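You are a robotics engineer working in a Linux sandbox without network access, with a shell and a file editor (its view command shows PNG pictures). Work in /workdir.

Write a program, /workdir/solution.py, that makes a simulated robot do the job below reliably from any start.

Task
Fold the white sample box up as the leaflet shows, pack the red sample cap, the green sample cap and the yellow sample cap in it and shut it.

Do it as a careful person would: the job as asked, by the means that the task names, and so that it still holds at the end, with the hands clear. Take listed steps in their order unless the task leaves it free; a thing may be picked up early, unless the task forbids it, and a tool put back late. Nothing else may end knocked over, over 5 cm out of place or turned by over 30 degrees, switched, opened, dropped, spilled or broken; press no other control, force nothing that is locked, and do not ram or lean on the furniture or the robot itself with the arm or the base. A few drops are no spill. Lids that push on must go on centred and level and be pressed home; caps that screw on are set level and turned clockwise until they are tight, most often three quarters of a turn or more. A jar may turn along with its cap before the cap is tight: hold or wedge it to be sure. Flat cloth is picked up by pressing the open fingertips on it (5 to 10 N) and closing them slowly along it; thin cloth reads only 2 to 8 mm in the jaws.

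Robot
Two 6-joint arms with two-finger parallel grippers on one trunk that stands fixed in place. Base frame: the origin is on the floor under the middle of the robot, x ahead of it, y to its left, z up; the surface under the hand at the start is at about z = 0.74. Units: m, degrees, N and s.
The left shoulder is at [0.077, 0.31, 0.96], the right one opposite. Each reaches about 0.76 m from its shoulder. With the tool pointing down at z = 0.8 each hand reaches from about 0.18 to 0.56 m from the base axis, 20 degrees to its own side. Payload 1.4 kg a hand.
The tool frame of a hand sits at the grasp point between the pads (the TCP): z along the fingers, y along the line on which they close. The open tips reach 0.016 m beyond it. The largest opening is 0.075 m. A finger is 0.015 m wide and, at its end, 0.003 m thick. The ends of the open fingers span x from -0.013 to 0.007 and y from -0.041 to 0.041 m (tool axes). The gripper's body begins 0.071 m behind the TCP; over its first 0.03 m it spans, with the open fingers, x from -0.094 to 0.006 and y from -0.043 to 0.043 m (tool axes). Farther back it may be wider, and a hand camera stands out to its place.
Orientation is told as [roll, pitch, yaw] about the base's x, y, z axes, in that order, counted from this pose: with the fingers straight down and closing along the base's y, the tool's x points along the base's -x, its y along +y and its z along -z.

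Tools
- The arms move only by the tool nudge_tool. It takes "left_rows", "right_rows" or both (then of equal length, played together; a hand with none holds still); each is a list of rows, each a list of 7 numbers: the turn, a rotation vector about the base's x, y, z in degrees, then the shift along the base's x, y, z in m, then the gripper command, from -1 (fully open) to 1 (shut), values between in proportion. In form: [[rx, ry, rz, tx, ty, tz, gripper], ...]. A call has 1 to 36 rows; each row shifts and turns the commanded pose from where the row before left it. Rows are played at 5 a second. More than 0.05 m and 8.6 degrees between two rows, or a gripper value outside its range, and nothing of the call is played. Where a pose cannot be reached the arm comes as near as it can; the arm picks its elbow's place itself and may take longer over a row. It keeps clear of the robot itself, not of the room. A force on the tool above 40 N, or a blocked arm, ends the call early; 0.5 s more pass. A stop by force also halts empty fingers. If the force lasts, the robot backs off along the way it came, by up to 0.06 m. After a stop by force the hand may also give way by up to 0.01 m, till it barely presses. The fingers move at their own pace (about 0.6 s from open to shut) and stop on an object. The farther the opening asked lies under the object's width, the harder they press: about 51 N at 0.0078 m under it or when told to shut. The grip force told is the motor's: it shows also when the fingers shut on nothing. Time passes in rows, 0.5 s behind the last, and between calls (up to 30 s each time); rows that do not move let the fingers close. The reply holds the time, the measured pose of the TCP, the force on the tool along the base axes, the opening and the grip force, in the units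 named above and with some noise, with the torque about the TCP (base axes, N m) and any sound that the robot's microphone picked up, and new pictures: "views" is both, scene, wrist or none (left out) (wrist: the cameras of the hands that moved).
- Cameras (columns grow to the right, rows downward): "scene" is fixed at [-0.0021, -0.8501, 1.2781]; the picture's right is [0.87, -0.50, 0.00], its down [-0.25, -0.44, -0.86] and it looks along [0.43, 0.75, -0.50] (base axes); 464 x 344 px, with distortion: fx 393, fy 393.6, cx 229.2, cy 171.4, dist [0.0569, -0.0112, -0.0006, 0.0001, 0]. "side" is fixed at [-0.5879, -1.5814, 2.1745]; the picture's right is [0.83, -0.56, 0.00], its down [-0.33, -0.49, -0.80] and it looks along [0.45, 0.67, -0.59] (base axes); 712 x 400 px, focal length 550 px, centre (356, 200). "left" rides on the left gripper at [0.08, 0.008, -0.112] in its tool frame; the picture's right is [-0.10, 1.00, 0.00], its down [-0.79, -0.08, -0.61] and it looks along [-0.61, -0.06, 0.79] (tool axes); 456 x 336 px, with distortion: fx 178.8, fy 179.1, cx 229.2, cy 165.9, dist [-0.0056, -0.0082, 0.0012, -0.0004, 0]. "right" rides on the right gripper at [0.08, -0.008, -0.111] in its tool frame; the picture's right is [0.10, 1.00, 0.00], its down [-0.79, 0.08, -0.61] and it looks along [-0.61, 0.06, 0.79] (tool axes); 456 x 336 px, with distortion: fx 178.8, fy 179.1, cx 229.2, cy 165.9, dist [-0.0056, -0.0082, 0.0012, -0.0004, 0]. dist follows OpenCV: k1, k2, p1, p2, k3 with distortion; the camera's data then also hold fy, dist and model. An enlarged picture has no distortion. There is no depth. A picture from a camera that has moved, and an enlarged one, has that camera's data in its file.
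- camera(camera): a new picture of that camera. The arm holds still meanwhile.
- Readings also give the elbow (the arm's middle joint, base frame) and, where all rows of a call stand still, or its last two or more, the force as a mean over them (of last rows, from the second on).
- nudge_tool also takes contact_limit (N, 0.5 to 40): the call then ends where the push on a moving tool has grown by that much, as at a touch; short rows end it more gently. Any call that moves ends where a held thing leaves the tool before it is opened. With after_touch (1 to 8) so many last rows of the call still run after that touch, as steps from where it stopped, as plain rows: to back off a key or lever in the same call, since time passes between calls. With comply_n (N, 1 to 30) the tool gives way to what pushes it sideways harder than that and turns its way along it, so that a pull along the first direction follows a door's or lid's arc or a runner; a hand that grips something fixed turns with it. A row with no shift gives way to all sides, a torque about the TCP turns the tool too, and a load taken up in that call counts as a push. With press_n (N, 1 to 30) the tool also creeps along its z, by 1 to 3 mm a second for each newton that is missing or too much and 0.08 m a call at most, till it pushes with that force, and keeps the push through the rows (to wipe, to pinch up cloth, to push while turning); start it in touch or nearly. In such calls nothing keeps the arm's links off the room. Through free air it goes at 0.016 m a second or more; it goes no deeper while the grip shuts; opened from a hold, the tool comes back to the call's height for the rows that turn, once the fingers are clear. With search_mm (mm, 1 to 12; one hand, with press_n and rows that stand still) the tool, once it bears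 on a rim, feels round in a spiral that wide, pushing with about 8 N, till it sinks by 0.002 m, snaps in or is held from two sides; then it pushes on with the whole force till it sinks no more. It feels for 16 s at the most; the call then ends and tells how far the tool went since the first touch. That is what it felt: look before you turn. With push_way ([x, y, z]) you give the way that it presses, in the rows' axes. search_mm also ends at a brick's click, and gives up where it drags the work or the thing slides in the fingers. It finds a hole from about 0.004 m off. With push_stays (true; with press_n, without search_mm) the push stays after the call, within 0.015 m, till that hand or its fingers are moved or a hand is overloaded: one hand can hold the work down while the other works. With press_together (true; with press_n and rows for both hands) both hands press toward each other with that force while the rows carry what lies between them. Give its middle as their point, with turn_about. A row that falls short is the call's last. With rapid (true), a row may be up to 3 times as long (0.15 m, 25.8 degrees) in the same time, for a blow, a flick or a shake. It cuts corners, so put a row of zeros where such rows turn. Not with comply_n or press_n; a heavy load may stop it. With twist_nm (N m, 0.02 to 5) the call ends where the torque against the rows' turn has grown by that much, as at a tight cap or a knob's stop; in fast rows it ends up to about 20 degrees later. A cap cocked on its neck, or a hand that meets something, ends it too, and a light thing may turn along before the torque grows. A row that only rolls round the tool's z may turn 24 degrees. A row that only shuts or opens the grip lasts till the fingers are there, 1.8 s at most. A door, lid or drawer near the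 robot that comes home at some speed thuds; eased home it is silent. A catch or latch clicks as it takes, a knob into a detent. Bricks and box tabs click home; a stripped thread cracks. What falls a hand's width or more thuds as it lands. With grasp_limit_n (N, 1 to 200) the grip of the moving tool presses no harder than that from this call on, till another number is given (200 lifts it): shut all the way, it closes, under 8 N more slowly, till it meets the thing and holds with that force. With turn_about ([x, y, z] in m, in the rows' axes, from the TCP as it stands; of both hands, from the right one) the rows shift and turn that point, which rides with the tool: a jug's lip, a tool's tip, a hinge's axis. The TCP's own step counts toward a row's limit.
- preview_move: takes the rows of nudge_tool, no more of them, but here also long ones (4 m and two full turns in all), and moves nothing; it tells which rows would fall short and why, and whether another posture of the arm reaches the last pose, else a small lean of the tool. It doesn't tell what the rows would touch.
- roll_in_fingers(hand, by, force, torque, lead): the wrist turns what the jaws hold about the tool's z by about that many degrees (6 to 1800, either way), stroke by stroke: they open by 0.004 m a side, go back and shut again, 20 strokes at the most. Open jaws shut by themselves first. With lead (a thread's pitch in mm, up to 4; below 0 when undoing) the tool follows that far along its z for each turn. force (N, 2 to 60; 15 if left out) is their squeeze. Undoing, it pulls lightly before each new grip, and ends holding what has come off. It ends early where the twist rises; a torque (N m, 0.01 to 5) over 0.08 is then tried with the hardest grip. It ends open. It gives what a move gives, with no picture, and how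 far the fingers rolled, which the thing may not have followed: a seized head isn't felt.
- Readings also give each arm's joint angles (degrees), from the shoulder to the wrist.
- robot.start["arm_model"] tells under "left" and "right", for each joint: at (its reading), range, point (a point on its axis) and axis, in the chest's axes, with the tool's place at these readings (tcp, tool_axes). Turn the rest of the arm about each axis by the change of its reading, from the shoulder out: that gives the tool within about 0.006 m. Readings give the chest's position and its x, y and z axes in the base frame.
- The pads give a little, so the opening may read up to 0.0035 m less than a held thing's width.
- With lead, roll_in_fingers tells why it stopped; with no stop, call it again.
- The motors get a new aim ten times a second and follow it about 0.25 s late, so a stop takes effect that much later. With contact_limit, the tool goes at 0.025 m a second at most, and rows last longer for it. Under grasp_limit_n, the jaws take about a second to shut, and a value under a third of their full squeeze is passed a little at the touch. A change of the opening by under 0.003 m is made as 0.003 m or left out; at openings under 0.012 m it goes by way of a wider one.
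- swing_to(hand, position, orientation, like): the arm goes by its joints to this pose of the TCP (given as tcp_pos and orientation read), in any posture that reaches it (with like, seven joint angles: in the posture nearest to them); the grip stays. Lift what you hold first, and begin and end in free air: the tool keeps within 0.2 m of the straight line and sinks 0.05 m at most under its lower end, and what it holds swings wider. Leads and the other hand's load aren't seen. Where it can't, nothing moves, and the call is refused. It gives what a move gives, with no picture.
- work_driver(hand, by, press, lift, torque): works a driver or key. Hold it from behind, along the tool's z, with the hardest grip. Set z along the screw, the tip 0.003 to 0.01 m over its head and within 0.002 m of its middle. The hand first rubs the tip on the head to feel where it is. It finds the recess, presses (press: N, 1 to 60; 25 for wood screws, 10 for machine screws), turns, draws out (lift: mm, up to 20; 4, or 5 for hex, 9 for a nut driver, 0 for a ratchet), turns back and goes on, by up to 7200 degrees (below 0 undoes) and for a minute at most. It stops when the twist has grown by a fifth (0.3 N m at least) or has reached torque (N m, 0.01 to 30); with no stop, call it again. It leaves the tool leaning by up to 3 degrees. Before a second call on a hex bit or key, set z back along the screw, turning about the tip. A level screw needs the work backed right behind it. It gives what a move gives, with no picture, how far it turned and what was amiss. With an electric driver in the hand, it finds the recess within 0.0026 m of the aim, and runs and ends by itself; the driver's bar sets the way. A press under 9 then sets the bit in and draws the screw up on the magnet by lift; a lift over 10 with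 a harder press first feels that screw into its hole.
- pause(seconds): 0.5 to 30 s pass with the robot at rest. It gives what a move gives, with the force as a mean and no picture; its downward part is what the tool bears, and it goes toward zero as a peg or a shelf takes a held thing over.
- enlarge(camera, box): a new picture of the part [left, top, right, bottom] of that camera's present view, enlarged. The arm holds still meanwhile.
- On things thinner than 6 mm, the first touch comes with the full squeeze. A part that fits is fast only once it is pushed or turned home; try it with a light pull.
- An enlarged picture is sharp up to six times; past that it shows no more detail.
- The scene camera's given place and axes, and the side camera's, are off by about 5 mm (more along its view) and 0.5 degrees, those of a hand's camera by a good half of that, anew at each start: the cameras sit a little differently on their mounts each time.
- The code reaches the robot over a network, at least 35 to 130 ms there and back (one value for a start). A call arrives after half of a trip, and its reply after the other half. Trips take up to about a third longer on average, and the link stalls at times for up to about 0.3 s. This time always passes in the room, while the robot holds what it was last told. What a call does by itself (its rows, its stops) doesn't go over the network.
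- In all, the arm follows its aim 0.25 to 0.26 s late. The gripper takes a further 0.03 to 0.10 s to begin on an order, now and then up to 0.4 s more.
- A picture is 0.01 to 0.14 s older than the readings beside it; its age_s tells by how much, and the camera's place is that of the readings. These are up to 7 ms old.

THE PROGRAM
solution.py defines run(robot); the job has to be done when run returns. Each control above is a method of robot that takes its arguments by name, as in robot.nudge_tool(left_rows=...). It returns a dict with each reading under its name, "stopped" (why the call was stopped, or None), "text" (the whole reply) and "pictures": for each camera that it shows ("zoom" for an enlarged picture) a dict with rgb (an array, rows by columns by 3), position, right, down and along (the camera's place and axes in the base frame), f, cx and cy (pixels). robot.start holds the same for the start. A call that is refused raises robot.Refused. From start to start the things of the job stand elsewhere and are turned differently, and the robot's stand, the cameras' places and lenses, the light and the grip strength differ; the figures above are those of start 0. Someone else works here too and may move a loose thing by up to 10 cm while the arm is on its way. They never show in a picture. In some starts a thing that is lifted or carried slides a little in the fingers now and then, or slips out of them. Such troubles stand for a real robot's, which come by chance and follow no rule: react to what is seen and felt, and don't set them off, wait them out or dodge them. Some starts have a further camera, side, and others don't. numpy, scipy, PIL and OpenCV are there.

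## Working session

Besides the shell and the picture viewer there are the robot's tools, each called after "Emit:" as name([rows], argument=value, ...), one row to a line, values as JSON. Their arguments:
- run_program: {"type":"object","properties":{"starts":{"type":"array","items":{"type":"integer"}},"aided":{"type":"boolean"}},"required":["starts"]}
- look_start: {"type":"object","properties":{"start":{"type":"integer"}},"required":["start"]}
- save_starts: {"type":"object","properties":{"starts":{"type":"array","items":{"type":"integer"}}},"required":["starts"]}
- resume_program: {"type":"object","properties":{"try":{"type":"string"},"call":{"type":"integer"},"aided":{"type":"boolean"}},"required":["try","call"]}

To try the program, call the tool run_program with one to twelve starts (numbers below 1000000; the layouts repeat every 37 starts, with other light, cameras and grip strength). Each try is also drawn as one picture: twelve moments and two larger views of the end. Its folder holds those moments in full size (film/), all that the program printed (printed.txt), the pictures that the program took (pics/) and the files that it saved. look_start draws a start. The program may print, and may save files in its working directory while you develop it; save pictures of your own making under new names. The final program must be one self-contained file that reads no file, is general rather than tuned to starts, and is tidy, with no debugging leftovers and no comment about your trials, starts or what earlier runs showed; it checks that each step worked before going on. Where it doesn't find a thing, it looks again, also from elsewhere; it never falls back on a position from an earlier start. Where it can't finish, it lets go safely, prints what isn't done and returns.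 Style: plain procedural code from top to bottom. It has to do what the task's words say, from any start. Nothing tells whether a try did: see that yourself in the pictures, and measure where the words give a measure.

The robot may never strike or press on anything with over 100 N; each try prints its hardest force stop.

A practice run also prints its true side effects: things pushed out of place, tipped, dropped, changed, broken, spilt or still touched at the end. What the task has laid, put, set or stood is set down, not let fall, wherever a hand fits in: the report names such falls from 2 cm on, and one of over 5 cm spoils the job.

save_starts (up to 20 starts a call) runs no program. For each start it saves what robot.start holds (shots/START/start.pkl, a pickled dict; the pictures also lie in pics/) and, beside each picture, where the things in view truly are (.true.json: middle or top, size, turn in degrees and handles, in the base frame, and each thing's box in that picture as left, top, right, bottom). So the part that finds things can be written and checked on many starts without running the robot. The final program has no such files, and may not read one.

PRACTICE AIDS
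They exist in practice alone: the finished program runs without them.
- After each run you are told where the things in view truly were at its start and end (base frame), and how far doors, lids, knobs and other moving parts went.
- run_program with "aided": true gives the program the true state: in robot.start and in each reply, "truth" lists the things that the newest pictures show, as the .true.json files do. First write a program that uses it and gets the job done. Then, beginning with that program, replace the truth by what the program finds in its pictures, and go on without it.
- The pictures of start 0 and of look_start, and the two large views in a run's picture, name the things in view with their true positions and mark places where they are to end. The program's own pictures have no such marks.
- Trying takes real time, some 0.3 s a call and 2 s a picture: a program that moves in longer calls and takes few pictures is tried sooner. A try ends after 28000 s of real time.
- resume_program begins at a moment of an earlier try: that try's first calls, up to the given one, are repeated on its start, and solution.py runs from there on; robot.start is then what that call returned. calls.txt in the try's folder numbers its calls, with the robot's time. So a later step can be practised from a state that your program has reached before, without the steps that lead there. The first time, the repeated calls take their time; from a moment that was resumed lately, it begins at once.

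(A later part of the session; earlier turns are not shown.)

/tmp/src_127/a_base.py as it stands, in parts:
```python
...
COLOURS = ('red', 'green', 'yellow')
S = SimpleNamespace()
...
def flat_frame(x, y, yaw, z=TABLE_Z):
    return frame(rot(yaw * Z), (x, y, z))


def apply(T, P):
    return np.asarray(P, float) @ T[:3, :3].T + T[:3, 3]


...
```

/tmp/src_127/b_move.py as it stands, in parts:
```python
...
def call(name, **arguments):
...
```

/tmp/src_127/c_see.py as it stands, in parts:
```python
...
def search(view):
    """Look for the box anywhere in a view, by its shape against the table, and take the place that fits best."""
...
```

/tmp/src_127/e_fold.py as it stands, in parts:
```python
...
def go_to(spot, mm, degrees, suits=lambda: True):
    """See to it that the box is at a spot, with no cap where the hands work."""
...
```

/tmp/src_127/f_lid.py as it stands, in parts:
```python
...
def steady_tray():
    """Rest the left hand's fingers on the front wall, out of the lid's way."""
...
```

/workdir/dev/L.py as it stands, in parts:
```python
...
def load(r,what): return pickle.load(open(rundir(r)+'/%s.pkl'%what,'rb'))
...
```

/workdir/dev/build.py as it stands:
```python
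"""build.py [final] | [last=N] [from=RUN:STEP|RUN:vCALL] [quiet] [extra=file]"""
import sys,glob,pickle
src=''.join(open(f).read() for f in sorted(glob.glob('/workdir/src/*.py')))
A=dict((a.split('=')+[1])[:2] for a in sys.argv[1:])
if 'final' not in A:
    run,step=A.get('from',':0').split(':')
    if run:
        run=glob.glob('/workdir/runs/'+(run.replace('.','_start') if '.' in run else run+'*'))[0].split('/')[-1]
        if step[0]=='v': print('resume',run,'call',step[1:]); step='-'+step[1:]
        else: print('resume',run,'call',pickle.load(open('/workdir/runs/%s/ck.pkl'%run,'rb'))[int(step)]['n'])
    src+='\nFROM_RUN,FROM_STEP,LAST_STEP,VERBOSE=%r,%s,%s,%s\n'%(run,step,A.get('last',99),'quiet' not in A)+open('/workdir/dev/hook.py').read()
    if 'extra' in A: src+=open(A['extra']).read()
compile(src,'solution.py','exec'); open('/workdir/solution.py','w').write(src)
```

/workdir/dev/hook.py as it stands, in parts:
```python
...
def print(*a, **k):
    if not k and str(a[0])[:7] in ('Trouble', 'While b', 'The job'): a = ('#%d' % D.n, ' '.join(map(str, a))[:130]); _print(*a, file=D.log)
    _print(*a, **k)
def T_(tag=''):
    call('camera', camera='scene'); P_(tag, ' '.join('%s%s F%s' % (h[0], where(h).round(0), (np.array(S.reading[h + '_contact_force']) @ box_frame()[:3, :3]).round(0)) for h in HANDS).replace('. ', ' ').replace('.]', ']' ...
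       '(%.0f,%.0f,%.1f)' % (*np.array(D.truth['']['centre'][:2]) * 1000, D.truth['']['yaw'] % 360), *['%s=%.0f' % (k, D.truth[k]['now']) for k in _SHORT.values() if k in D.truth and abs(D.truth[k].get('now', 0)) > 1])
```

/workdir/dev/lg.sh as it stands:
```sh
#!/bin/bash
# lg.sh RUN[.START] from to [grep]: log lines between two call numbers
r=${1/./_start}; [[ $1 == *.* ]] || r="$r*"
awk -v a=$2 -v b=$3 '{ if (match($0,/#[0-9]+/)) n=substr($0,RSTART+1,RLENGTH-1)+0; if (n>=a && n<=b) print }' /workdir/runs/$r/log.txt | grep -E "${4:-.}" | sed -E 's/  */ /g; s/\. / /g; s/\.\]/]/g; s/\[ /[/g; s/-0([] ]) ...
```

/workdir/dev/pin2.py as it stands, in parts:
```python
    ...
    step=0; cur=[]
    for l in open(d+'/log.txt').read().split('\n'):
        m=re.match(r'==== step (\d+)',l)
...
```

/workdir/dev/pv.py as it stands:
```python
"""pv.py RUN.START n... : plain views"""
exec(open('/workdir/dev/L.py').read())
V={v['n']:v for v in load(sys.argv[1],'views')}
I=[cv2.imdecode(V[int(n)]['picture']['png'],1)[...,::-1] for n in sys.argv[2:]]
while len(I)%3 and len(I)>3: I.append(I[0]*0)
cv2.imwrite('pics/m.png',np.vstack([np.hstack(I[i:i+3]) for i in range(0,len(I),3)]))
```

View /workdir/runs/128_start5/film.png

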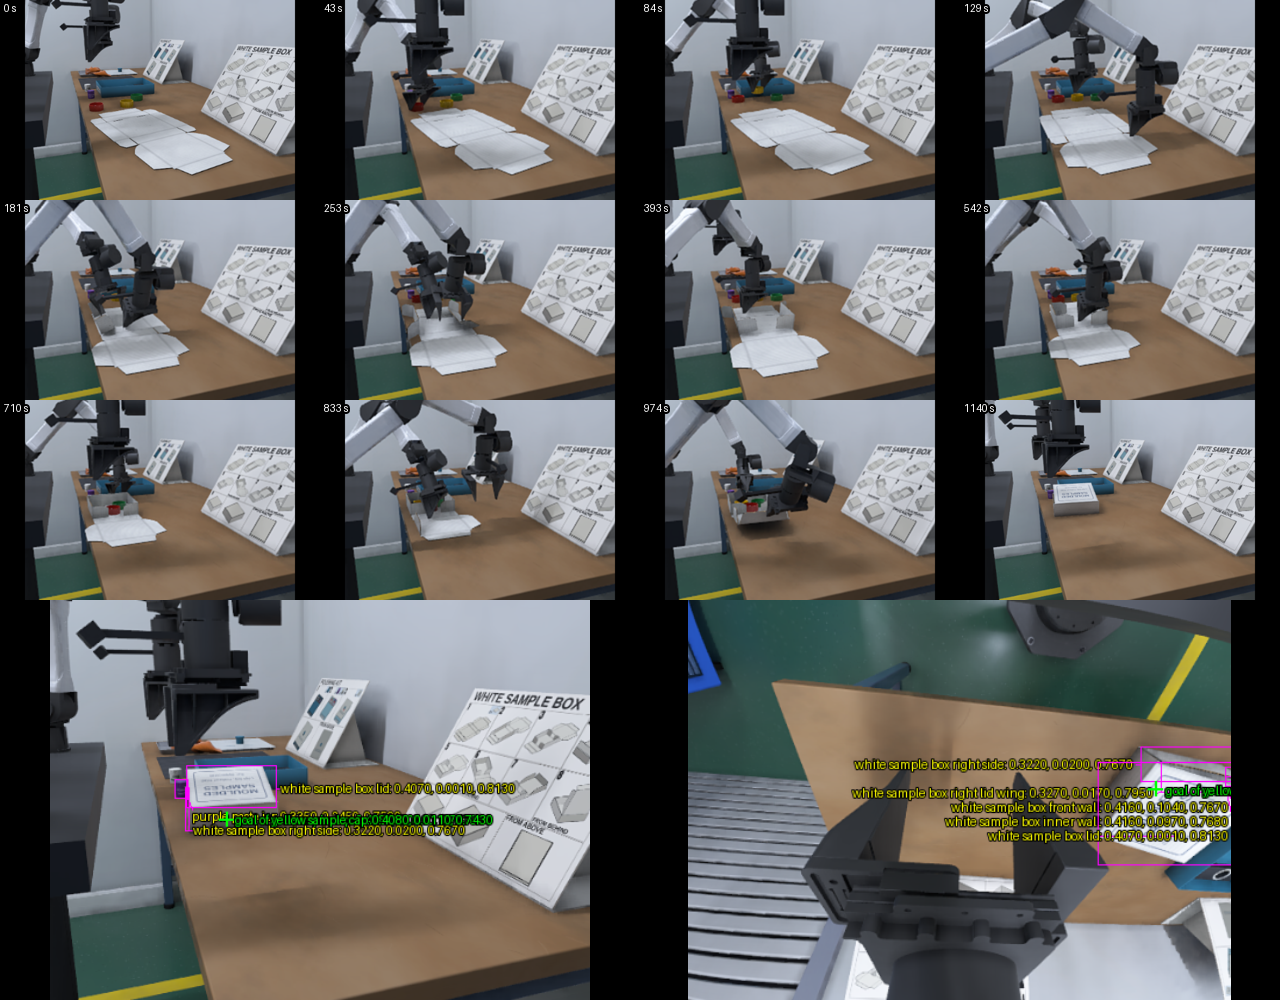

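```bash
cd /workdir; W=200 dev/lg.sh 128.28 635 829 | grep -v -E "^ lag|CAPS|recover/" | sed -E 's/ rs=.*iw=[0-9]+//' | cut -c1-170
```

```text
#635 SEE r inspect/look/glance ok 210/0.94 box 392,-23,179 (401,-15,180) lf=60 rlw=97 llw=100
20@596 the flap is up x1: box 392,-23,179 (401,-15,180) lf=60 rlw=97 llw=100
==== step 21 call 635 the lid is shut
 #636 shut_lid/steady_tray/release l [6 190 81] w0 F[0 0 -2]
 #637 shut_lid/steady_tray/travel l [0 -61 104] w0 F[0 1 -1]
#639 SEE l steady_tray/look/glance ok 175/0.94 box 392,-22,179 (401,-16,180) lf=60 rlw=97 llw=100
 #640 shut_lid/steady_tray/settle l [1 -61 67] w0 F[0 1 1]
 #641 shut_lid/steady_tray/settle l [-1 -63 67] w0 F[0 0 0]
 #642 shut_lid/steady_tray l [2 -64 58] w0 F[1 2 3]
 #643 shut_lid/steady_tray l [2 -65 52] w0 F[0 3 12]
 #644 shut_lid/lift_lid/travel r [1 329 78] w35 F[1 -1 0]
#646 SEE r lift_lid/look/glance ok 340/0.71 box 391,-23,179 (401,-16,180) lf=60 rlw=97 llw=100
 #647 shut_lid/lift_lid/settle r [0 345 54] w35 F[0 0 0]
 #648 shut_lid/lift_lid r [-1 331 21] w35 F[0 1 0]
 #649 shut_lid/lift_lid r [0 326 21] w3 F[0 0 1]
 #650 shut_lid/lift_lid r [-1 216 201] w3 F[0 0 0]
 #651 shut_lid/lift_lid r [-4 298 107] w3 F[-1 -2 -1]
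 #652 shut_lid/lift_lid r [0 303 106] w40 F[1 0 1]
 #653 shut_lid/lift_lid r [0 308 147] w40 F[1 0 0]
#655 SEE r lift_lid/inspect/look/glance ok 327/0.86 box 386,-9,180 (393,-1,181) bw=4 l=-3 lf=60 rlw=97 llw=101
 #656 shut_lid/swing_lid/travel r [-1 364 73] w0 F[-2 1 -1]
 #657 shut_lid/swing_lid/settle r [-2 339 7] w0 F[0 0 -1]
 #658 shut_lid/swing_lid/settle r [2 336 5] w0 F[-1 1 0]
 #659 shut_lid/swing_lid r [1 296 3] w0 F[-1 1 0]
 #660 shut_lid/swing_lid/trace r [2 268 55] w0 F[0 1 0]
 #661 shut_lid/swing_lid/trace r [1 227 121] w0 F[0 0 0]
 #662 shut_lid/swing_lid/trace r [0 182 156] w10 F[1 1 0]
 #663 shut_lid/swing_lid/trace r [-1 129 144] w30 F[0 0 0]
 #664 shut_lid/swing_lid/trace r [-1 101 114] w47 F[-1 1 0]
 #665 shut_lid/swing_lid/trace r [2 100 79] w54 F[0 1 1]
 #666 shut_lid/swing_lid/trace r [2 93 73] w54 F[1 0 0]
 #667 shut_lid/swing_lid/trace r [3 85 68] w54 F[0 1 1]
 #668 shut_lid/swing_lid/trace r [2 80 63] w54 F[0 1 0]
 #669 shut_lid/swing_lid r [5 90 53] w54 F[0 0 0]
 #670 shut_lid/tuck l [2 -143 72] w0 F[-1 1 -1]
 #671 shut_lid/tuck/travel l [0 -198 206] w75 F[1 0 0]
 #672 shut_lid/tuck l [3 -30 202] w75 F[2 -2 -1]
 #673 shut_lid/tuck/settle l [2 -29 169] w75 F[1 0 1]
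 #674 shut_lid/tuck/settle l [0 -29 167] w75 F[1 -1 0]
 #675 shut_lid/tuck l [2 -68 102] w75 F[-1 1 0]
 #676 shut_lid/tuck r [-12 117 54] w0 F[1 4 3]
 #677 shut_lid/tuck/settle r [-14 114 54] w0 F[1 5 5]
 #678 shut_lid/tuck l [1 -64 102] w75 F[1 -1 1] r [12 84 38] w0 F[0 1 0]
 #679 shut_lid/tuck l [-2 -37 97] w66 F[0 -1 0] r [14 78 41] w0 F[0 1 -1]
 #680 shut_lid/tuck l [-2 -9 91] w63 F[0 -1 0] r [15 71 45] w0 F[1 2 -1]
 #681 shut_lid/tuck l [-1 -12 78] w63 F[-1 1 0] r [15 71 45] w0 F[0 1 -1]
 #682 shut_lid/tuck l [-1 -17 66] w63 F[0 0 0] r [15 71 45] w0 F[1 0 -1]
 #683 shut_lid/tuck l [3 -44 63] w63 F[-1 1 -1] r [14 79 40] w0 F[0 0 -1]
 #684 shut_lid/tuck l [3 -63 66] w75 F[1 0 0] r [13 82 38] w0 F[0 -1 0]
 #685 shut_lid/tuck l [1 -67 67] w75 F[-1 1 0] r [14 84 37] w0 F[0 0 0]
 #686 shut_lid/tuck l [1 -69 65] w75 F[0 0 -1] r [13 85 36] w0 F[2 0 0]
 #687 shut_lid/tuck l [2 -70 55] w75 F[1 0 0] r [14 86 34] w0 F[0 0 0]
 #688 shut_lid/tuck r [15 159 52] w0 F[0 0 0]
 #690 shut_lid/tuck l [0 -67 69] w75 F[1 0 -1]
 #691 shut_lid/tuck l [-1 -177 151] w75 F[-1 0 1]
 #692 see_lid/park/travel r [107 371 199] w75 F[0 -1 -1]
 #693 shut_lid/see_lid/travel l [16 -89 163] w75 F[-1 -1 0]
#697 SEE l see_lid/inspect/look/glance NO 67/0.34 box 385,-10,180 (386,95,186) bw=48?(24) l=40? lf=55 rlw=97 llw=101
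 #698 see_lid/inspect/look l [17 -88 197] w75 F[0 -1 0]
#700 SEE l see_lid/inspect/look/glance NO 66/0.35 box 385,-10,180 (386,95,186) bw=48?(24) l=40? lf=55 rlw=97 llw=101
 #701 see_lid/inspect/look l [61 -88 214] w75 F[0 1 0]
#703 SEE l see_lid/inspect/look/glance NO 176/0.57 box 385,-10,180 (386,95,186) bw=48? l=40? lf=55(58) rlw=97 llw=101
 #704 see_lid/inspect/look l [-27 -86 216] w75 F[0 0 -1]
#706 SEE l see_lid/inspect/look/glance NO 67/0.40 box 385,-10,180 (386,95,186) bw=48?(24) l=40? lf=55(58) rlw=97 llw=101
#706 Trouble before the lid is shut: the left camera does not see the box and its folds
 #723 go_to/carry/travel l [-1 -86 90] w36 F[-1 -1 1]
#725 SEE l go_to/carry/look/glance ok 299/0.91 box 379,87,185 (386,95,186) bw=25 l=-2 lf=61 rlw=97 llw=100
 #726 go_to/carry/settle l [-1 -88 70] w36 F[1 0 1]
 #727 shut_lid/go_to/carry l [-4 -84 33] w36 F[-1 1 3]
 #728 shut_lid/go_to/carry l [1 -89 27] w9 F[0 0 -1]
 #729 shut_lid/go_to/carry l [1 -94 27] w9 F[0 0 1]
 #730 go_to/carry/settle l [1 -93 27] w9 F[-1 -1 0]
 #731 go_to/carry/settle l [1 -87 28] w9 F[1 1 -1]
 #732 shut_lid/go_to/carry l [-1 -85 30] w36 F[0 0 -1]
 #733 shut_lid/go_to/carry l [1 -86 99] w36 F[-1 0 0]
#735 SEE l go_to/carry/look/glance ok 288/0.95 box 385,-16,180 (394,-9,181) bw=23 l=-3 lf=61(58) rlw=97 llw=101
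 #736 shut_lid/steady_tray/travel l [1 -62 106] w0 F[0 0 -1]
#738 SEE l steady_tray/look/glance ok 168/0.96 box 385,-15,180 (394,-9,181) bw=23 l=-3 lf=61(58) rlw=97 llw=101
 #739 shut_lid/steady_tray/settle l [0 -61 66] w0 F[0 0 0]
 #740 shut_lid/steady_tray/settle l [2 -63 67] w0 F[0 1 0]
 #741 shut_lid/steady_tray l [2 -67 55] w0 F[1 -1 1]
 #742 shut_lid/steady_tray l [4 -66 53] w0 F[2 0 10]
 #743 shut_lid/swing_lid/travel r [-1 363 72] w0 F[0 0 0]
 #744 shut_lid/swing_lid/settle r [-1 339 7] w0 F[0 0 -1]
 #745 shut_lid/swing_lid/settle r [0 336 6] w0 F[0 0 -1]
 #746 shut_lid/swing_lid r [3 295 3] w0 F[0 0 0]
 #747 shut_lid/swing_lid/trace r [2 268 56] w0 F[0 -1 0]
 #748 shut_lid/swing_lid/trace r [1 226 120] w0 F[0 0 0]
 #749 shut_lid/swing_lid/trace r [1 181 155] w10 F[-1 1 -1]
 #750 shut_lid/swing_lid/trace r [-1 131 144] w30 F[0 1 0]
 #751 shut_lid/swing_lid/trace r [-2 99 118] w47 F[0 1 0]
 #752 shut_lid/swing_lid/trace r [0 101 81] w54 F[1 2 2]
 #753 shut_lid/swing_lid/trace r [0 95 75] w54 F[0 4 2]
 #754 shut_lid/swing_lid/trace r [0 86 67] w54 F[1 2 2]
 #755 shut_lid/swing_lid/trace r [0 81 61] w54 F[0 3 3]
 #756 shut_lid/swing_lid r [-1 83 57] w54 F[-2 -1 4]
 #757 shut_lid/tuck l [3 -144 71] w0 F[0 1 -1]
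 #758 shut_lid/tuck/travel l [2 -199 207] w75 F[1 0 1]
 #759 shut_lid/tuck l [1 -30 200] w75 F[1 -1 -1]
 #760 shut_lid/tuck/settle l [1 -29 168] w75 F[0 -1 0]
 #761 shut_lid/tuck/settle l [0 -29 168] w75 F[0 0 0]
 #762 shut_lid/tuck l [2 -67 103] w75 F[1 0 1]
 #763 shut_lid/tuck r [-1 112 46] w0 F[0 0 0]
 #764 shut_lid/tuck/settle r [-1 107 46] w0 F[0 0 0]
 #765 shut_lid/tuck l [1 -62 105] w75 F[1 0 0] r [0 92 46] w0 F[-2 0 0]
 #766 shut_lid/tuck l [1 -49 98] w66 F[1 -4 1] r [1 89 46] w0 F[0 1 -1]
 #767 shut_lid/tuck l [1 -39 92] w64 F[1 -4 2] r [1 89 47] w0 F[0 5 1]
 #768 shut_lid/tuck l [1 -42 79] w64 F[-1 -4 2] r [1 89 47] w0 F[0 5 1]
 #769 shut_lid/tuck l [1 -44 66] w64 F[-1 -5 3] r [1 89 47] w0 F[-1 5 0]
 #770 shut_lid/tuck l [1 -47 67] w64 F[0 -2 1] r [1 91 46] w0 F[0 1 -1]
 #771 shut_lid/tuck l [-1 -57 71] w75 F[0 -1 1] r [1 91 46] w0 F[-1 0 1]
 #772 shut_lid/tuck l [-1 -59 74] w75 F[1 1 1] r [1 91 45] w0 F[1 0 0]
 #773 shut_lid/tuck l [-1 -61 69] w75 F[-1 1 1] r [1 93 44] w0 F[0 1 0]
 #774 shut_lid/tuck l [0 -61 68] w74 F[0 0 6] r [1 94 43] w0 F[0 0 1]
 #775 shut_lid/tuck r [3 163 59] w0 F[-2 0 -1]
 #777 shut_lid/tuck l [1 -63 73] w75 F[0 1 0]
 #778 shut_lid/tuck l [0 -176 152] w75 F[-1 1 0]
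 #779 see_lid/park/travel r [105 365 197] w75 F[0 0 1]
 #780 shut_lid/see_lid/travel l [17 -90 162] w75 F[0 0 -1]
#782 SEE l shut_lid/see_lid ok 250/0.85 box 383,-4,180 (395,3,181) bw=86 l=86 lf=88(91) rlw=97 llw=101
 #783 shut_lid/steady_tray/travel l [2 -61 107] w0 F[1 0 1]
#785 SEE l steady_tray/look/glance ok 221/0.88 box 385,-3,180 (395,3,181) bw=86 l=86 lf=88(91) rlw=97 llw=101
 #786 shut_lid/steady_tray/settle l [-1 -57 74] w0 F[0 0 1]
 #787 shut_lid/steady_tray/settle l [-3 -59 74] w0 F[0 0 4]
 #788 shut_lid/steady_tray l [-6 -56 72] w0 F[0 0 7]
 #789 shut_lid/steady_tray l [-8 -56 70] w0 F[-1 1 16]
 #790 shut_lid/swing_lid/travel r [0 363 72] w0 F[-1 0 1]
 #791 shut_lid/swing_lid/settle r [1 188 47] w0 F[-1 -1 -1]
 #792 shut_lid/swing_lid/settle r [0 186 47] w0 F[1 1 0]
 #793 shut_lid/swing_lid/trace r [-1 130 50] w0 F[0 0 -1]
 #794 shut_lid/swing_lid/trace r [0 106 60] w0 F[0 1 1]
 #795 shut_lid/swing_lid/trace r [2 85 62] w0 F[0 0 0]
 #796 shut_lid/swing_lid/trace r [0 82 64] w30 F[0 0 -1]
 #797 shut_lid/swing_lid/trace r [-1 86 62] w54 F[0 0 -1]
 #798 shut_lid/swing_lid/trace r [4 87 57] w54 F[0 0 0]
 #799 shut_lid/swing_lid r [9 94 45] w54 F[1 0 2]
 #800 shut_lid/tuck l [3 -142 74] w0 F[1 0 0]
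 #801 shut_lid/tuck/travel l [1 -198 206] w75 F[1 -1 1]
 #802 shut_lid/tuck l [2 -29 202] w75 F[2 -2 -1]
 #803 shut_lid/tuck/settle l [2 -29 165] w75 F[1 0 0]
 #804 shut_lid/tuck/settle l [-1 -29 171] w75 F[0 0 1]
 #805 shut_lid/tuck l [1 -68 103] w75 F[-1 1 1]
 #806 shut_lid/tuck r [-1 111 45] w0 F[-1 0 1]
 #807 shut_lid/tuck/settle r [0 107 45] w0 F[0 0 1]
 #808 shut_lid/tuck l [0 -63 105] w75 F[1 -1 0] r [1 91 45] w0 F[0 0 -1]
 #809 shut_lid/tuck l [-3 -38 98] w66 F[-2 1 0] r [2 86 48] w0 F[0 0 -1]
 #810 shut_lid/tuck l [-4 -9 93] w63 F[0 0 0] r [1 77 54] w0 F[-1 0 0]
 #811 shut_lid/tuck l [-1 -13 79] w63 F[-1 1 -1] r [1 77 54] w0 F[-1 0 0]
 #812 shut_lid/tuck l [-1 -15 77] w63 F[2 0 3] r [1 77 54] w0 F[0 0 0]
 #813 shut_lid/tuck l [-2 -34 75] w63 F[0 2 2] r [1 85 48] w0 F[0 0 -1]
 #814 shut_lid/tuck l [1 -58 71] w75 F[1 0 1] r [1 88 46] w0 F[0 0 -1]
 #815 shut_lid/tuck l [2 -67 69] w75 F[0 0 -1] r [1 89 45] w0 F[0 0 0]
 #816 shut_lid/tuck l [2 -69 67] w75 F[1 0 0] r [1 92 45] w0 F[0 -1 0]
 #817 shut_lid/tuck l [1 -68 65] w75 F[1 0 6] r [0 93 44] w0 F[0 -1 0]
 #818 shut_lid/tuck r [3 162 61] w0 F[0 0 0]
 #820 shut_lid/tuck l [0 -67 71] w75 F[0 0 0]
 #821 shut_lid/tuck l [-4 -177 154] w75 F[0 0 0]
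 #822 see_lid/park/travel r [101 377 199] w75 F[0 0 0]
 #823 shut_lid/see_lid/travel l [13 -92 161] w75 F[0 -1 0]
#825 SEE l shut_lid/see_lid ok 255/0.90 box 388,49,179 (392,67,181) bw=92 l=84 lf=88(91) rlw=97 llw=101
21@635 the lid is shut x3: box 388,49,179 (392,67,181) bw=92 l=84 lf=88(91) rlw=97 llw=101
 #826 back_off l [17 -39 158] w75 F[0 0 1]
 #827 back_off l [17 -39 158] w75 F[0 0 0]
 #828 back_off r [99 430 200] w75 F[0 0 0]
 #829 back_off r [99 430 200] w75 F[1 0 0]
calls 829 clock 1354.9
```

```bash
cd /workdir; W=200 dev/lg.sh 128.34 566 625 | grep -v -E "^ lag" | sed -E 's/ rs=.*iw=[0-9]+//' | cut -c1-170
```

```text
#566 SEE l move_cap/set_down/glance ok 136/0.90 box 399,-13,180 (398,-11,180)
#566 CAPS red [396 -57][397 -53]
15@544 the red cap is packed x1: box 399,-13,180 (398,-11,180)
==== step 16 call 566 the green cap is packed
 #567 move_cap/take_cap/see_cap/travel l [-25 -176 77] w75 F[0 0 0]
#569 CAPS red [399 -57][397 -53] green [427 163][426 165] yellow [525 156][525 158]
 #570 move_cap/take_cap/settle l [-28 -175 42] w75 F[0 1 0]
 #571 move_cap/take_cap/settle l [-29 -176 41] w75 F[-2 1 0]
#573 CAPS red [398 -57][397 -53] green [426 163][426 165] yellow [524 157][525 158]
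 #574 pack/move_cap/take_cap l [-30 -176 10] w75 F[1 -1 0]
 #575 pack/move_cap/take_cap l [-29 -177 7] w56 F[0 1 1]
 #576 pack/move_cap l [-27 -178 75] w56 F[-1 1 0]
#577 STOP move_cap/bring_cap/travel stopped in row 9 (left hand): the held thing left the tool; the commanded pose is now the 
 #577 move_cap/bring_cap/travel l [-34 -40 84] w38 F[0 1 -1]
#577 Trouble before the green cap is packed: stopped in row 9 (left hand): the held thing left the tool; the commanded pose is now the 
 #578 recover/back_off l [-34 -40 83] w38 F[0 0 0]
 #579 recover/back_off l [-32 -41 89] w38 F[0 0 0]
 #580 recover/back_off r [129 365 204] w74 F[0 0 0]
 #581 recover/back_off r [129 365 204] w74 F[1 -1 1]
 #582 recover/overlook/travel l [129 -343 203] w75 F[0 -1 0]
 #583 SWING overlook/travel/take_stock l [-1 0 -1]
 #586 recover/overlook/travel r [130 66 205] w74 F[0 0 -1]
 #589 recover/overlook/travel r [131 366 205] w74 F[0 -1 0]
 #592 recover/overlook/travel l [129 -151 205] w75 F[1 0 0]
#585 SEE l recover/find_box ok 186/0.82 box 398,-15,180 (398,-11,180)
#588 SEE r recover/find_box ok 377/0.94 box 397,-14,180 (398,-11,180)
#591 SEE r recover/find_box ok 310/0.88 box 398,-13,180 (398,-11,180)
#594 SEE l recover/find_box ok 359/0.89 box 398,-14,180 (398,-11,180)
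#594 CAPS red [401 -62][397 -53] green [436 105][426 110] yellow [522 155][525 158]
 #595 move_cap/take_cap/see_cap/travel l [-37 -118 79] w75 F[0 1 0]
#597 CAPS green [426 108][426 110]
 #598 move_cap/take_cap/settle l [-29 -120 41] w75 F[0 0 0]
 #599 move_cap/take_cap/settle l [-27 -121 39] w75 F[0 0 0]
#601 CAPS green [427 109][426 110]
 #602 pack/move_cap/take_cap l [-28 -122 8] w75 F[0 -1 1]
 #603 pack/move_cap/take_cap l [-27 -122 6] w57 F[0 0 0]
 #604 pack/move_cap l [-25 -123 72] w57 F[0 0 -1]
 #605 move_cap/bring_cap/travel l [-36 -21 84] w57 F[0 0 0]
#607 SEE l move_cap/look/glance ok 269/0.83 box 401,-13,180 (398,-11,180)
#607 CAPS
 #608 move_cap/bring_cap/travel l [-35 -19 84] w57 F[2 0 0]
 #609 move_cap/set_down/settle l [-36 -19 60] w57 F[0 0 0]
 #610 move_cap/set_down/settle l [-35 -20 57] w57 F[-1 1 -1]
 #611 move_cap/set_down/settle l [-37 -19 19] w57 F[0 0 0]
 #612 pack/move_cap/set_down l [-35 -21 9] w56 F[0 -1 1]
 #613 pack/move_cap/set_down l [-36 -21 9] w70 F[0 0 1]
 #614 pack/move_cap/set_down l [-36 -22 79] w70 F[-2 2 -1]
#616 SEE l move_cap/set_down/glance ok 242/0.89 box 400,-12,180 (398,-11,180)
#616 CAPS green [438 9][436 12]
16@566 the green cap is packed x2: box 400,-12,180 (398,-11,180)
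==== step 17 call 616 the yellow cap is packed
 #617 move_cap/take_cap/see_cap/travel l [-124 -165 79] w74 F[0 0 0]
#619 CAPS green [435 -12][436 12] yellow [526 155][525 158]
 #620 move_cap/take_cap/settle l [-128 -165 43] w74 F[1 0 0]
 #621 move_cap/take_cap/settle l [-126 -167 38] w74 F[0 0 1]
#623 CAPS yellow [526 156][525 158]
 #624 pack/move_cap/take_cap l [-127 -167 8] w74 F[0 -1 0]
 #625 pack/move_cap/take_cap l [-125 -167 6] w57 F[1 0 1]
```

```bash
cd /workdir; cat > dev/q3.py <<'E'
"""q3.py RUN.START from to: the caps' true places in the box frame, view by view"""
exec(open('/workdir/dev/L.py').read())
last=None
for v in load(sys.argv[1],'views'):
    T=v['truth']
    if T and int(sys.argv[2])<=v['n']<=int(sys.argv[3]) and '' in T:
        B=flat_frame(*np.array(T['']['centre'][:2])*1000,T['']['yaw'])
        o=' '.join('%s%s'%(c[0],apply(inv(B),np.array(T[c+' sample cap']['centre'])*1000).round(0)) for c in COLOURS if c+' sample cap' in T)
        if o!=last: print(v['n'],v['stack'][-40:],B[:2,3].round(0),o)
        last=o
E
python3 dev/q3.py 128.34 600 900; python3 dev/q3.py 128.28 596 900;  W=200 dev/lg.sh 128.34 625 660 | grep -v -E "^ lag" | sed -E 's/ rs=.*iw=[0-9]+//' | cut -c1-170
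```

```text
601 pack/move_cap/take_cap/take_view [398. -11.] r[ 1. 42. 16.] g[ -28. -121.   29.] y[-127. -169.   13.]
607 pack/move_cap/look/glance/take_view [398. -11.] r[ 1. 42. 16.] g[-36. -21. 106.] y[-127. -169.   13.]
616 pack/move_cap/set_down/glance/take_view [398. -11.] r[ 1. 42. 16.] g[-38. -23.  32.] y[-127. -169.   13.]
629 pack/move_cap/look/glance/take_view [398. -11.] r[ 1. 42. 16.] g[-38. -23.  32.] y[ 35. -21.  87.]
638 pack/move_cap/set_down/glance/take_view [398. -11.] r[ 1. 42. 16.] g[-38. -23.  32.] y[ 36. -21.  16.]
652 d_wing/go_to/carry/look/glance/take_view [399.  34.] r[ 1. 42. 16.] g[-30. -33.  32.] y[ 36. -21.  16.]
666 ease/pinch/inspect/look/glance/take_view [397.  34.] r[ 0. 42. 16.] g[-30. -34.  32.] y[ 35. -20.  16.]
695 fold_wing/inspect/look/glance/take_view [398.  34.] r[ 1. 42. 16.] g[-29. -34.  32.] y[ 36. -20.  16.]
711 ease/pinch/inspect/look/glance/take_view [399.  33.] r[ 1. 42. 16.] g[-30. -33.  32.] y[ 36. -21.  16.]
725 ease/pinch/inspect/look/glance/take_view [396.  35.] r[ 2. 42. 16.] g[-30. -33.  32.] y[ 36. -21.  16.]
739 ease/pinch/inspect/look/glance/take_view [396.  35.] r[ 2. 42. 16.] g[-29. -34.  32.] y[ 37. -21.  16.]
766 fold_wing/inspect/look/glance/take_view [400.  32.] r[ 0. 42. 16.] g[-30. -33.  32.] y[ 36. -21.  16.]
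782 ease/pinch/inspect/look/glance/take_view [401.  31.] r[ 1. 42. 16.] g[-29. -33.  32.] y[ 37. -21.  16.]
792 old_flap/push_over/look/glance/take_view [401.  31.] r[ 1. 43. 16.] g[-29. -33.  32.] y[ 37. -20.  16.]
809 ut_lid/steady_tray/look/glance/take_view [401.  30.] r[ 1. 42. 16.] g[-29. -34.  32.] y[ 37. -21.  16.]
825 d/lift_lid/inspect/look/glance/take_view [399.  30.] r[ 0. 43. 16.] g[-30. -33.  32.] y[ 36. -20.  16.]
865 shut_lid/see_lid/take_view [401.  42.] r[ 0. 43. 16.] g[-29. -33.  32.] y[ 37. -19.  16.]
596 fold_wing/inspect/look/glance/take_view [401. -14.] r[ 3. 46. 16.] g[-32. -22.  16.] y[ 36. -21.  16.]
612 ease/pinch/inspect/look/glance/take_view [401. -15.] r[ 3. 46. 16.] g[-32. -21.  16.] y[ 36. -21.  16.]
622 old_flap/push_over/look/glance/take_view [401. -15.] r[ 3. 47. 16.] g[-32. -21.  16.] y[ 36. -21.  16.]
639 ut_lid/steady_tray/look/glance/take_view [401. -16.] r[ 3. 46. 16.] g[-32. -22.  16.] y[ 36. -21.  16.]
655 d/lift_lid/inspect/look/glance/take_view [393.  -1.] r[  2. -10.  16.] g[-35. -54.  16.] y[ 38. -54.  16.]
695 shut_lid/see_lid/take_view [386.  95.] r[ 1. -9. 16.] g[-37. -53.  16.] y[ 39. -53.  16.]
735 ut_lid/go_to/carry/look/glance/take_view [394.  -9.] r[ 1. -9. 16.] g[-37. -52.  16.] y[ 39. -53.  16.]
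782 shut_lid/see_lid/take_view [395.   3.] r[ 2. -8. 16.] g[-36. -52.  16.] y[ 40. -52.  16.]
825 shut_lid/see_lid/take_view [392.  67.] r[ 2. -7. 16.] g[-37. -52.  16.] y[ 41. -52.  16.]
 #625 pack/move_cap/take_cap l [-125 -167 6] w57 F[1 0 1]
 #626 pack/move_cap l [-123 -167 70] w57 F[3 -2 0]
 #627 move_cap/bring_cap/travel l [37 -20 79] w57 F[0 0 1]
#629 SEE l move_cap/look/glance ok 333/0.82 box 399,-12,180 (398,-11,180)
#629 CAPS
 #630 move_cap/bring_cap/travel l [37 -20 80] w57 F[0 0 0]
 #631 move_cap/set_down/settle l [37 -20 59] w57 F[1 0 0]
 #632 move_cap/set_down/settle l [37 -20 57] w57 F[1 -1 0]
 #633 move_cap/set_down/settle l [35 -19 18] w57 F[1 1 0]
 #634 pack/move_cap/set_down l [36 -21 8] w57 F[0 1 1]
 #635 pack/move_cap/set_down l [36 -21 9] w70 F[0 0 0]
 #636 pack/move_cap/set_down l [36 -22 80] w70 F[0 0 -1]
#638 SEE l move_cap/set_down/glance ok 336/0.92 box 399,-12,180 (398,-11,180)
#638 CAPS yellow [364 8][362 10]
17@616 the yellow cap is packed x1: box 399,-12,180 (398,-11,180)
==== step 18 call 638 a wing is up
 #639 go_to/carry/travel l [0 -88 88] w36 F[-1 0 0]
#641 SEE l go_to/carry/look/glance ok 258/0.85 box 399,-13,180 (398,-11,180)
#641 CAPS red [398 -57][397 -53] yellow [364 7][362 10]
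 #642 go_to/carry/settle l [-2 -88 73] w36 F[1 0 1]
 #643 go_to/carry/settle l [0 -89 70] w36 F[0 0 0]
 #644 fold_wing/go_to/carry l [0 -88 30] w36 F[1 0 -1]
 #645 fold_wing/go_to/carry l [2 -89 27] w9 F[1 -1 -1]
 #646 fold_wing/go_to/carry l [1 -84 27] w9 F[-1 0 1]
 #647 go_to/carry/settle l [0 -84 27] w9 F[0 1 0]
 #648 go_to/carry/settle l [2 -91 27] w9 F[-1 0 -1]
 #649 fold_wing/go_to/carry l [1 -90 28] w36 F[0 -1 0]
 #650 fold_wing/go_to/carry l [1 -90 99] w36 F[0 0 0]
#652 SEE l go_to/carry/look/glance ok 261/0.88 box 400,32,180 (399,34,180)
#652 CAPS red [400 -11][398 -8] yellow [365 52][363 55]
 #653 crease/park/travel l [121 -347 199] w75 F[0 0 0]
 #654 crease/pinch/travel r [93 276 69] w74 F[1 1 0]
#656 SEE r crease/pinch/look/glance ok 142/0.97 box 401,33,180 (399,34,180)
#656 CAPS
 #657 crease/pinch/settle r [93 276 12] w74 F[1 0 1]
 #658 fold_wing/crease/pinch r [97 276 2] w74 F[0 0 6]
 #659 fold_wing/crease/pinch r [101 277 0] w74 F[-2 -1 22]
 #660 fold_wing/crease/pinch r [99 277 0] w64 F[0 0 22]
```

```bash
cd /workdir; cat > dev/x15.py <<'E'
def shut_lid(effort):
    go_to(S.lid_spot, 30, 10)
    steady_tray()
    T_('steady')
    call('enlarge', camera='scene', box=[40, 60, 260, 230])
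    call('camera', camera='left'); call('camera', camera='right')
    raise SystemExit
E
python3 dev/build.py from=128.28:21 extra=dev/x15.py; python3 dev/pv.py 128.34 594 597 601 607 616 638; cp pics/m.png pics/m2.png; python3 - <<'E'
import pickle
V=pickle.load(open('/workdir/runs/128_start34/views.pkl','rb'))
print([v['n'] for v in V if 580<v['n']<640])
E
```

```text
resume 128_start28 call 635
[585, 588, 591, 594, 597, 601, 607, 616, 619, 623, 629, 638]
```

Emit:
resume_program(try="128_start28", call=635, aided=true)

```text
start 28: the program ran to its end; ended at 1034 s after 12 calls; force stops 0; side effects: sample carton roll is still touched; kit box is still touched; picture: runs/129_start28/film.png
truly, at the start (base frame, m): white sample box middle [0.467, -0.303, 0.741], turned -174.0 degrees; red sample cap middle [0.346, 0.013, 0.753], turned -53.0 degrees; white sample box inside top [0.467, -0.304, 0.743], turned -174.0 degrees; green sample cap middle [0.433, 0.003, 0.753], turned 96.0 degrees; yellow sample cap middle [0.419, 0.108, 0.753], turned -60.0 degrees; white sample box right front ear middle [0.344, -0.197, 0.741], turned to -0.0 degrees (shut 90.0, open 0.0); white sample box right side middle [0.355, -0.314, 0.741], turned to 0.0 degrees (shut 90.0, open 0.0); white sample box front wall middle [0.455, -0.186, 0.741], turned to -0.0 degrees (shut 90.0, open 0.0); white sample box wall top middle [0.452, -0.157, 0.741], turned to -0.0 degrees (shut 90.0, open 0.0); white sample box inner wall middle [0.45, -0.129, 0.741], turned to 0.0 degrees (shut 90.0, open 0.0); purple paste jar middle [0.335, 0.195, 0.759], turned -90.0 degrees; white sample box right back ear middle [0.367, -0.43, 0.741], turned to 0.0 degrees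 (shut 90.0, open 0.0); white sample box back wall middle [0.478, -0.419, 0.741], turned to -0.0 degrees (shut 90.0, open 0.0); white sample box left front ear middle [0.567, -0.175, 0.741], turned to -0.0 degrees (shut 90.0, open 0.0); white sample box left side middle [0.578, -0.291, 0.741], turned to 0.0 degrees (shut 90.0, open 0.0); white sample box right lid wing middle [0.388, -0.544, 0.741], turned to 0.0 degrees (shut 90.0, open 0.0)
truly, at the end (base frame, m): white sample box middle [0.401, -0.015, 0.741], turned -180.0 degrees; red sample cap middle [0.398, -0.062, 0.756], turned -106.0 degrees; white sample box inside top [0.401, -0.017, 0.743], turned -180.0 degrees; green sample cap middle [0.433, 0.006, 0.756], turned 136.0 degrees; yellow sample cap middle [0.365, 0.005, 0.756], turned 45.0 degrees; white sample box wall top middle [0.401, 0.073, 0.793], turned to 80.5 degrees (shut 90.0, open 0.0); white sample box inner wall middle [0.401, 0.069, 0.768], turned to 98.6 degrees (shut 90.0, open 0.0); white sample box front wall middle [0.401, 0.076, 0.767], turned to 89.6 degrees (shut 90.0, open 0.0); white sample box right front ear middle [0.344, 0.073, 0.767], turned to 89.6 degrees (shut 90.0, open 0.0); white sample box left front ear middle [0.458, 0.073, 0.767], turned to 89.6 degrees (shut 90.0, open 0.0); white sample box lid flap middle [0.401, -0.342, 0.759], turned to 58.5 degrees (shut 90.0, open 0.0); white sample box right side middle [0.315, -0.016, 0.767], turned to 90.2 degrees (shut 90.0, open 0.0); white sample box left side middle [0.487, -0.015, 0.767], turned to 90.2 degrees (shut 90.0, open 0.0); white sample box lid middle [0.401, -0.245, 0.741], turned to 0.0 degrees (shut 90.0, open 0.0); white sample box right lid wing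 middle [0.322, -0.248, 0.761], turned to 97.1 degrees (shut 90.0, open 0.0); white sample box left lid wing middle [0.479, -0.248, 0.761], turned to 100.6 degrees (shut 90.0, open 0.0)
truly, parts that move: white sample box right front ear turns from 90 (shut) to 0 (open) degrees: -0 at the start, -78.9 to 172 on the way, 89.6 at the end; white sample box right side turns from 90 (shut) to 0 (open) degrees: 0 at the start, 0 to 161.1 on the way, 90.2 at the end; white sample box front wall turns from 90 (shut) to 0 (open) degrees: -0 at the start, -0.5 to 90.7 on the way, 89.6 at the end; white sample box wall top turns from 90 (shut) to 0 (open) degrees: -0 at the start, -0 to 97.4 on the way, 80.5 at the end; white sample box inner wall turns from 90 (shut) to 0 (open) degrees: 0 at the start, -0.1 to 110.5 on the way, 98.6 at the end; white sample box right back ear turns from 90 (shut) to 0 (open) degrees: 0 at the start, -78.9 to 172 on the way, 92.9 at the end; white sample box back wall turns from 90 (shut) to 0 (open) degrees: -0 at the start, -2 to 2.7 on the way, -0 at the end; white sample box left front ear turns from 90 (shut) to 0 (open) degrees: -0 at the start, -78.2 to 171.5 on the way, 89.6 at the end
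steady l[ 3 -65 52] F[ 1 1 13] r[ 5 323 89] F[-0 -1 -1] (401,-15,180.0) rs=90 ls=90 rfe=90 lfe=90 fw=90 wt=80 iw=99 lf=58 rlw=97 llw=101
21@635 the lid is shut x1: box 392,-22,179 (401,-15,180) rs=90 ls=90 rfe=90 rbe=93 lfe=90 lbe=86 fw=90 wt=82 iw=97 lf=60 rlw=97 llw=100
calls 647 clock 1033.8
```

View /workdir/pics/m2.png

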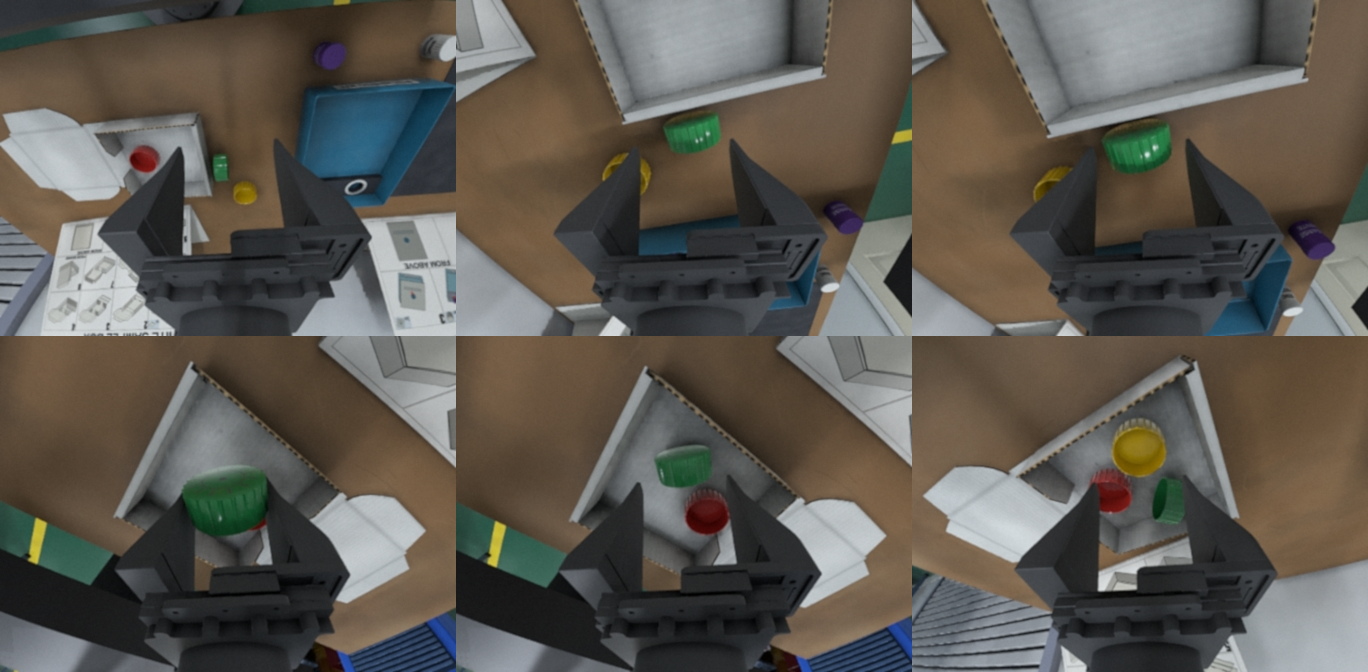

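```bash
cd /workdir; cat > dev/tk.py <<'E'
"""tk.py RUNS: the rows of each tuck"""
import sys,glob,re
for r in sys.argv[1:]:
  for d in sorted(glob.glob('/workdir/runs/%s_*'%r)):
    try: L=open(d+'/log.txt').read().split('\n')
    except: continue
    out=[]
    for l in L:
        m=re.search(r'tuck l \[(.*?)\] w(\d+) F\[(.*?)\] r',l)
        if m:
            p=[float(x) for x in m[1].split()]; F=[float(x) for x in m[3].split()]; out.append('%d,%d:%d'%(p[1],p[2],F[2]))
        if 'see_lid' in l and 'SEE' in l and out:
            print(d.split('/')[-1].replace('_start','.'),' '.join(out[2:]),'|',re.sub(r'.*iw=\S+','',l)[:40]); out=[]
E
python3 dev/tk.py 110 114 126 128 10? 11[1-35-9] 12[0-5]
```

```text
110.11 -38,95:2 -40,81:4 -43,68:2 -45,71:1 -57,73:1 -58,76:2 -61,71:0 -63,60:1 |  bw=88 l=90(93) lf=88 rlw=100 llw=95
110.11 -7,92:0 -11,78:0 -15,67:0 -42,65:0 -60,68:0 -65,70:0 -67,68:0 -69,59:0 |  bw=85 l=97(94) lf=88 rlw=100 llw=95
110.12 -39,95:3 -42,83:3 -45,69:2 -47,72:0 -55,74:2 -59,76:2 -61,73:2 -66,61:1 |  bw=87 l=91 lf=88 rlw=96 llw=95
110.15 -41,93:3 -43,79:3 -45,65:4 -47,66:2 -57,68:1 -59,71:2 -62,66:0 -64,57:1 |  bw=87 l=95 lf=88 rlw=95 llw=93
110.17 -40,94:2 -43,81:3 -44,68:2 -48,72:1 -56,74:0 -59,77:2 -62,73:1 -66,61:1 |  bw=94 l=87(92) lf=88 rlw=95 llw=95
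110.6 -40,98:3 -44,85:3 -46,72:3 -47,74:2 -54,76:1 -55,80:2 -55,81:4 -54,81:9 |  bw=46 l=47 lf=55(64) rlw=101 llw=95
110.6 -41,95:3 -45,81:3 -47,68:2 -48,70:1 -56,72:0 -59,75:1 -62,70:2 -64,60:1 |  bw=86 l=92 lf=88 rlw=101 llw=96
110.9 -38,96:2 -41,82:3 -43,68:3 -45,70:1 -57,73:1 -58,75:1 -62,71:1 -65,61:0 |  bw=94 l=86(90) lf=88(82) rlw=95 llw=94
114.19 -41,94:3 -44,81:2 -46,68:2 -47,70:1 -55,73:1 -58,76:2 -61,71:1 -64,60:0 |  bw=87 l=92 lf=88 rlw=102 llw=100
114.21 -38,97:2 -41,83:3 -44,70:2 -45,72:1 -57,74:0 -57,77:3 -62,74:0 -64,62:1 |  bw=87 l=91 lf=88 rlw=102 llw=100
114.22 -42,92:2 -45,78:2 -46,64:3 -49,68:2 -57,69:0 -58,73:1 -61,69:1 -66,57:1 |  bw=87 l=94 lf=88 rlw=95 llw=95
114.25 -39,93:3 -43,80:2 -45,67:4 -48,69:1 -57,73:0 -60,76:1 -62,72:0 -64,61:1 |  bw=87 l=91 lf=88 rlw=95 llw=100
126.29 -38,96:3 -42,82:3 -44,69:3 -47,71:1 -56,74:0 -57,77:2 -59,73:1 -63,61:0 |  bw=87 l=91 lf=88 rlw=94 llw=95
126.30 -41,92:3 -44,79:4 -46,66:2 -48,68:2 -57,71:1 -59,74:1 -62,69:0 -64,59:1 |  bw=88 l=91 lf=88 rlw=95 llw=95
126.31 -39,94:3 -42,81:2 -44,68:3 -46,69:2 -58,72:0 -58,75:2 -61,71:1 -63,60:1 |  bw=86 l=92 lf=88 rlw=96 llw=96
126.32 -39,94:3 -43,81:2 -45,67:3 -46,70:1 -55,70:1 -57,73:2 -60,68:1 -63,57:1 |  bw=87 l=92 lf=88 rlw=93 llw=94
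126.35 -41,94:3 -43,79:2 -45,66:3 -47,68:1 -59,72:1 -62,75:2 -64,71:1 -67,60:0 |  bw=87 l=92 lf=88 rlw=96 llw=93
128.2 -39,96:3 -42,82:3 -44,70:3 -46,71:1 -56,73:0 -58,76:1 -61,72:0 -64,62:0 |  bw=87 l=91 lf=88 rlw=95 llw=95
128.20 -39,94:2 -42,81:3 -44,68:2 -46,69:0 -56,72:1 -57,75:1 -62,70:0 -64,58:0 |  bw=87 l=91 lf=88 rlw=96 llw=96
128.23 -39,94:2 -43,80:3 -45,68:2 -47,70:1 -55,73:2 -57,76:1 -59,71:2 -64,59:1 |  bw=86 l=93 lf=88 rlw=94 llw=100
128.27 -41,92:3 -43,79:3 -45,65:3 -47,66:1 -56,69:0 -59,71:2 -61,67:1 -63,57:0 |  bw=87 l=93 lf=88 rlw=96 llw=95
128.28 -9,91:0 -12,78:0 -17,66:0 -44,63:-1 -63,66:0 -67,67:0 -69,65:-1 -70,55:0 |  bw=48?(24) l=40? lf=55 rlw=97 llw=101
128.28 -39,92:2 -42,79:2 -44,66:3 -47,67:1 -57,71:1 -59,74:1 -61,69:1 -61,68:6 |  bw=86 l=86 lf=88(91) rlw=97 llw=101
128.28 -9,93:0 -13,79:-1 -15,77:3 -34,75:2 -58,71:1 -67,69:-1 -69,67:0 -68,65:6 |  bw=92 l=84 lf=88(91) rlw=97 llw=101
128.34 -38,96:3 -41,83:3 -44,69:3 -46,71:1 -54,75:0 -58,78:2 -60,73:1 -61,67:2 |  bw=85 l=92(88) lf=88 rlw=90 llw=94
128.5 -40,97:3 -44,83:3 -45,70:3 -47,72:1 -57,75:1 -59,79:1 -58,81:4 -58,81:11 |  bw=85 l=81 lf=88 rlw=93 llw=92
128.9 -39,94:2 -42,81:3 -44,67:3 -46,69:1 -57,72:1 -59,75:1 -60,72:1 -63,60:0 |  bw=86 l=91 lf=88 rlw=95 llw=96
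101.24 -36,93:4 -39,81:4 -41,68:5 -42,69:1 -42,80:5 -43,82:6 -42,81:9 |  bw=48 l=45 lf=55(61) rlw=95 llw=95
102.24 -41,94:3 -44,81:3 -46,67:2 -47,67:2 -57,70:0 -58,73:1 -60,69:1 -64,59:1 |  bw=86 l=93 lf=88 rlw=94 llw=95
```

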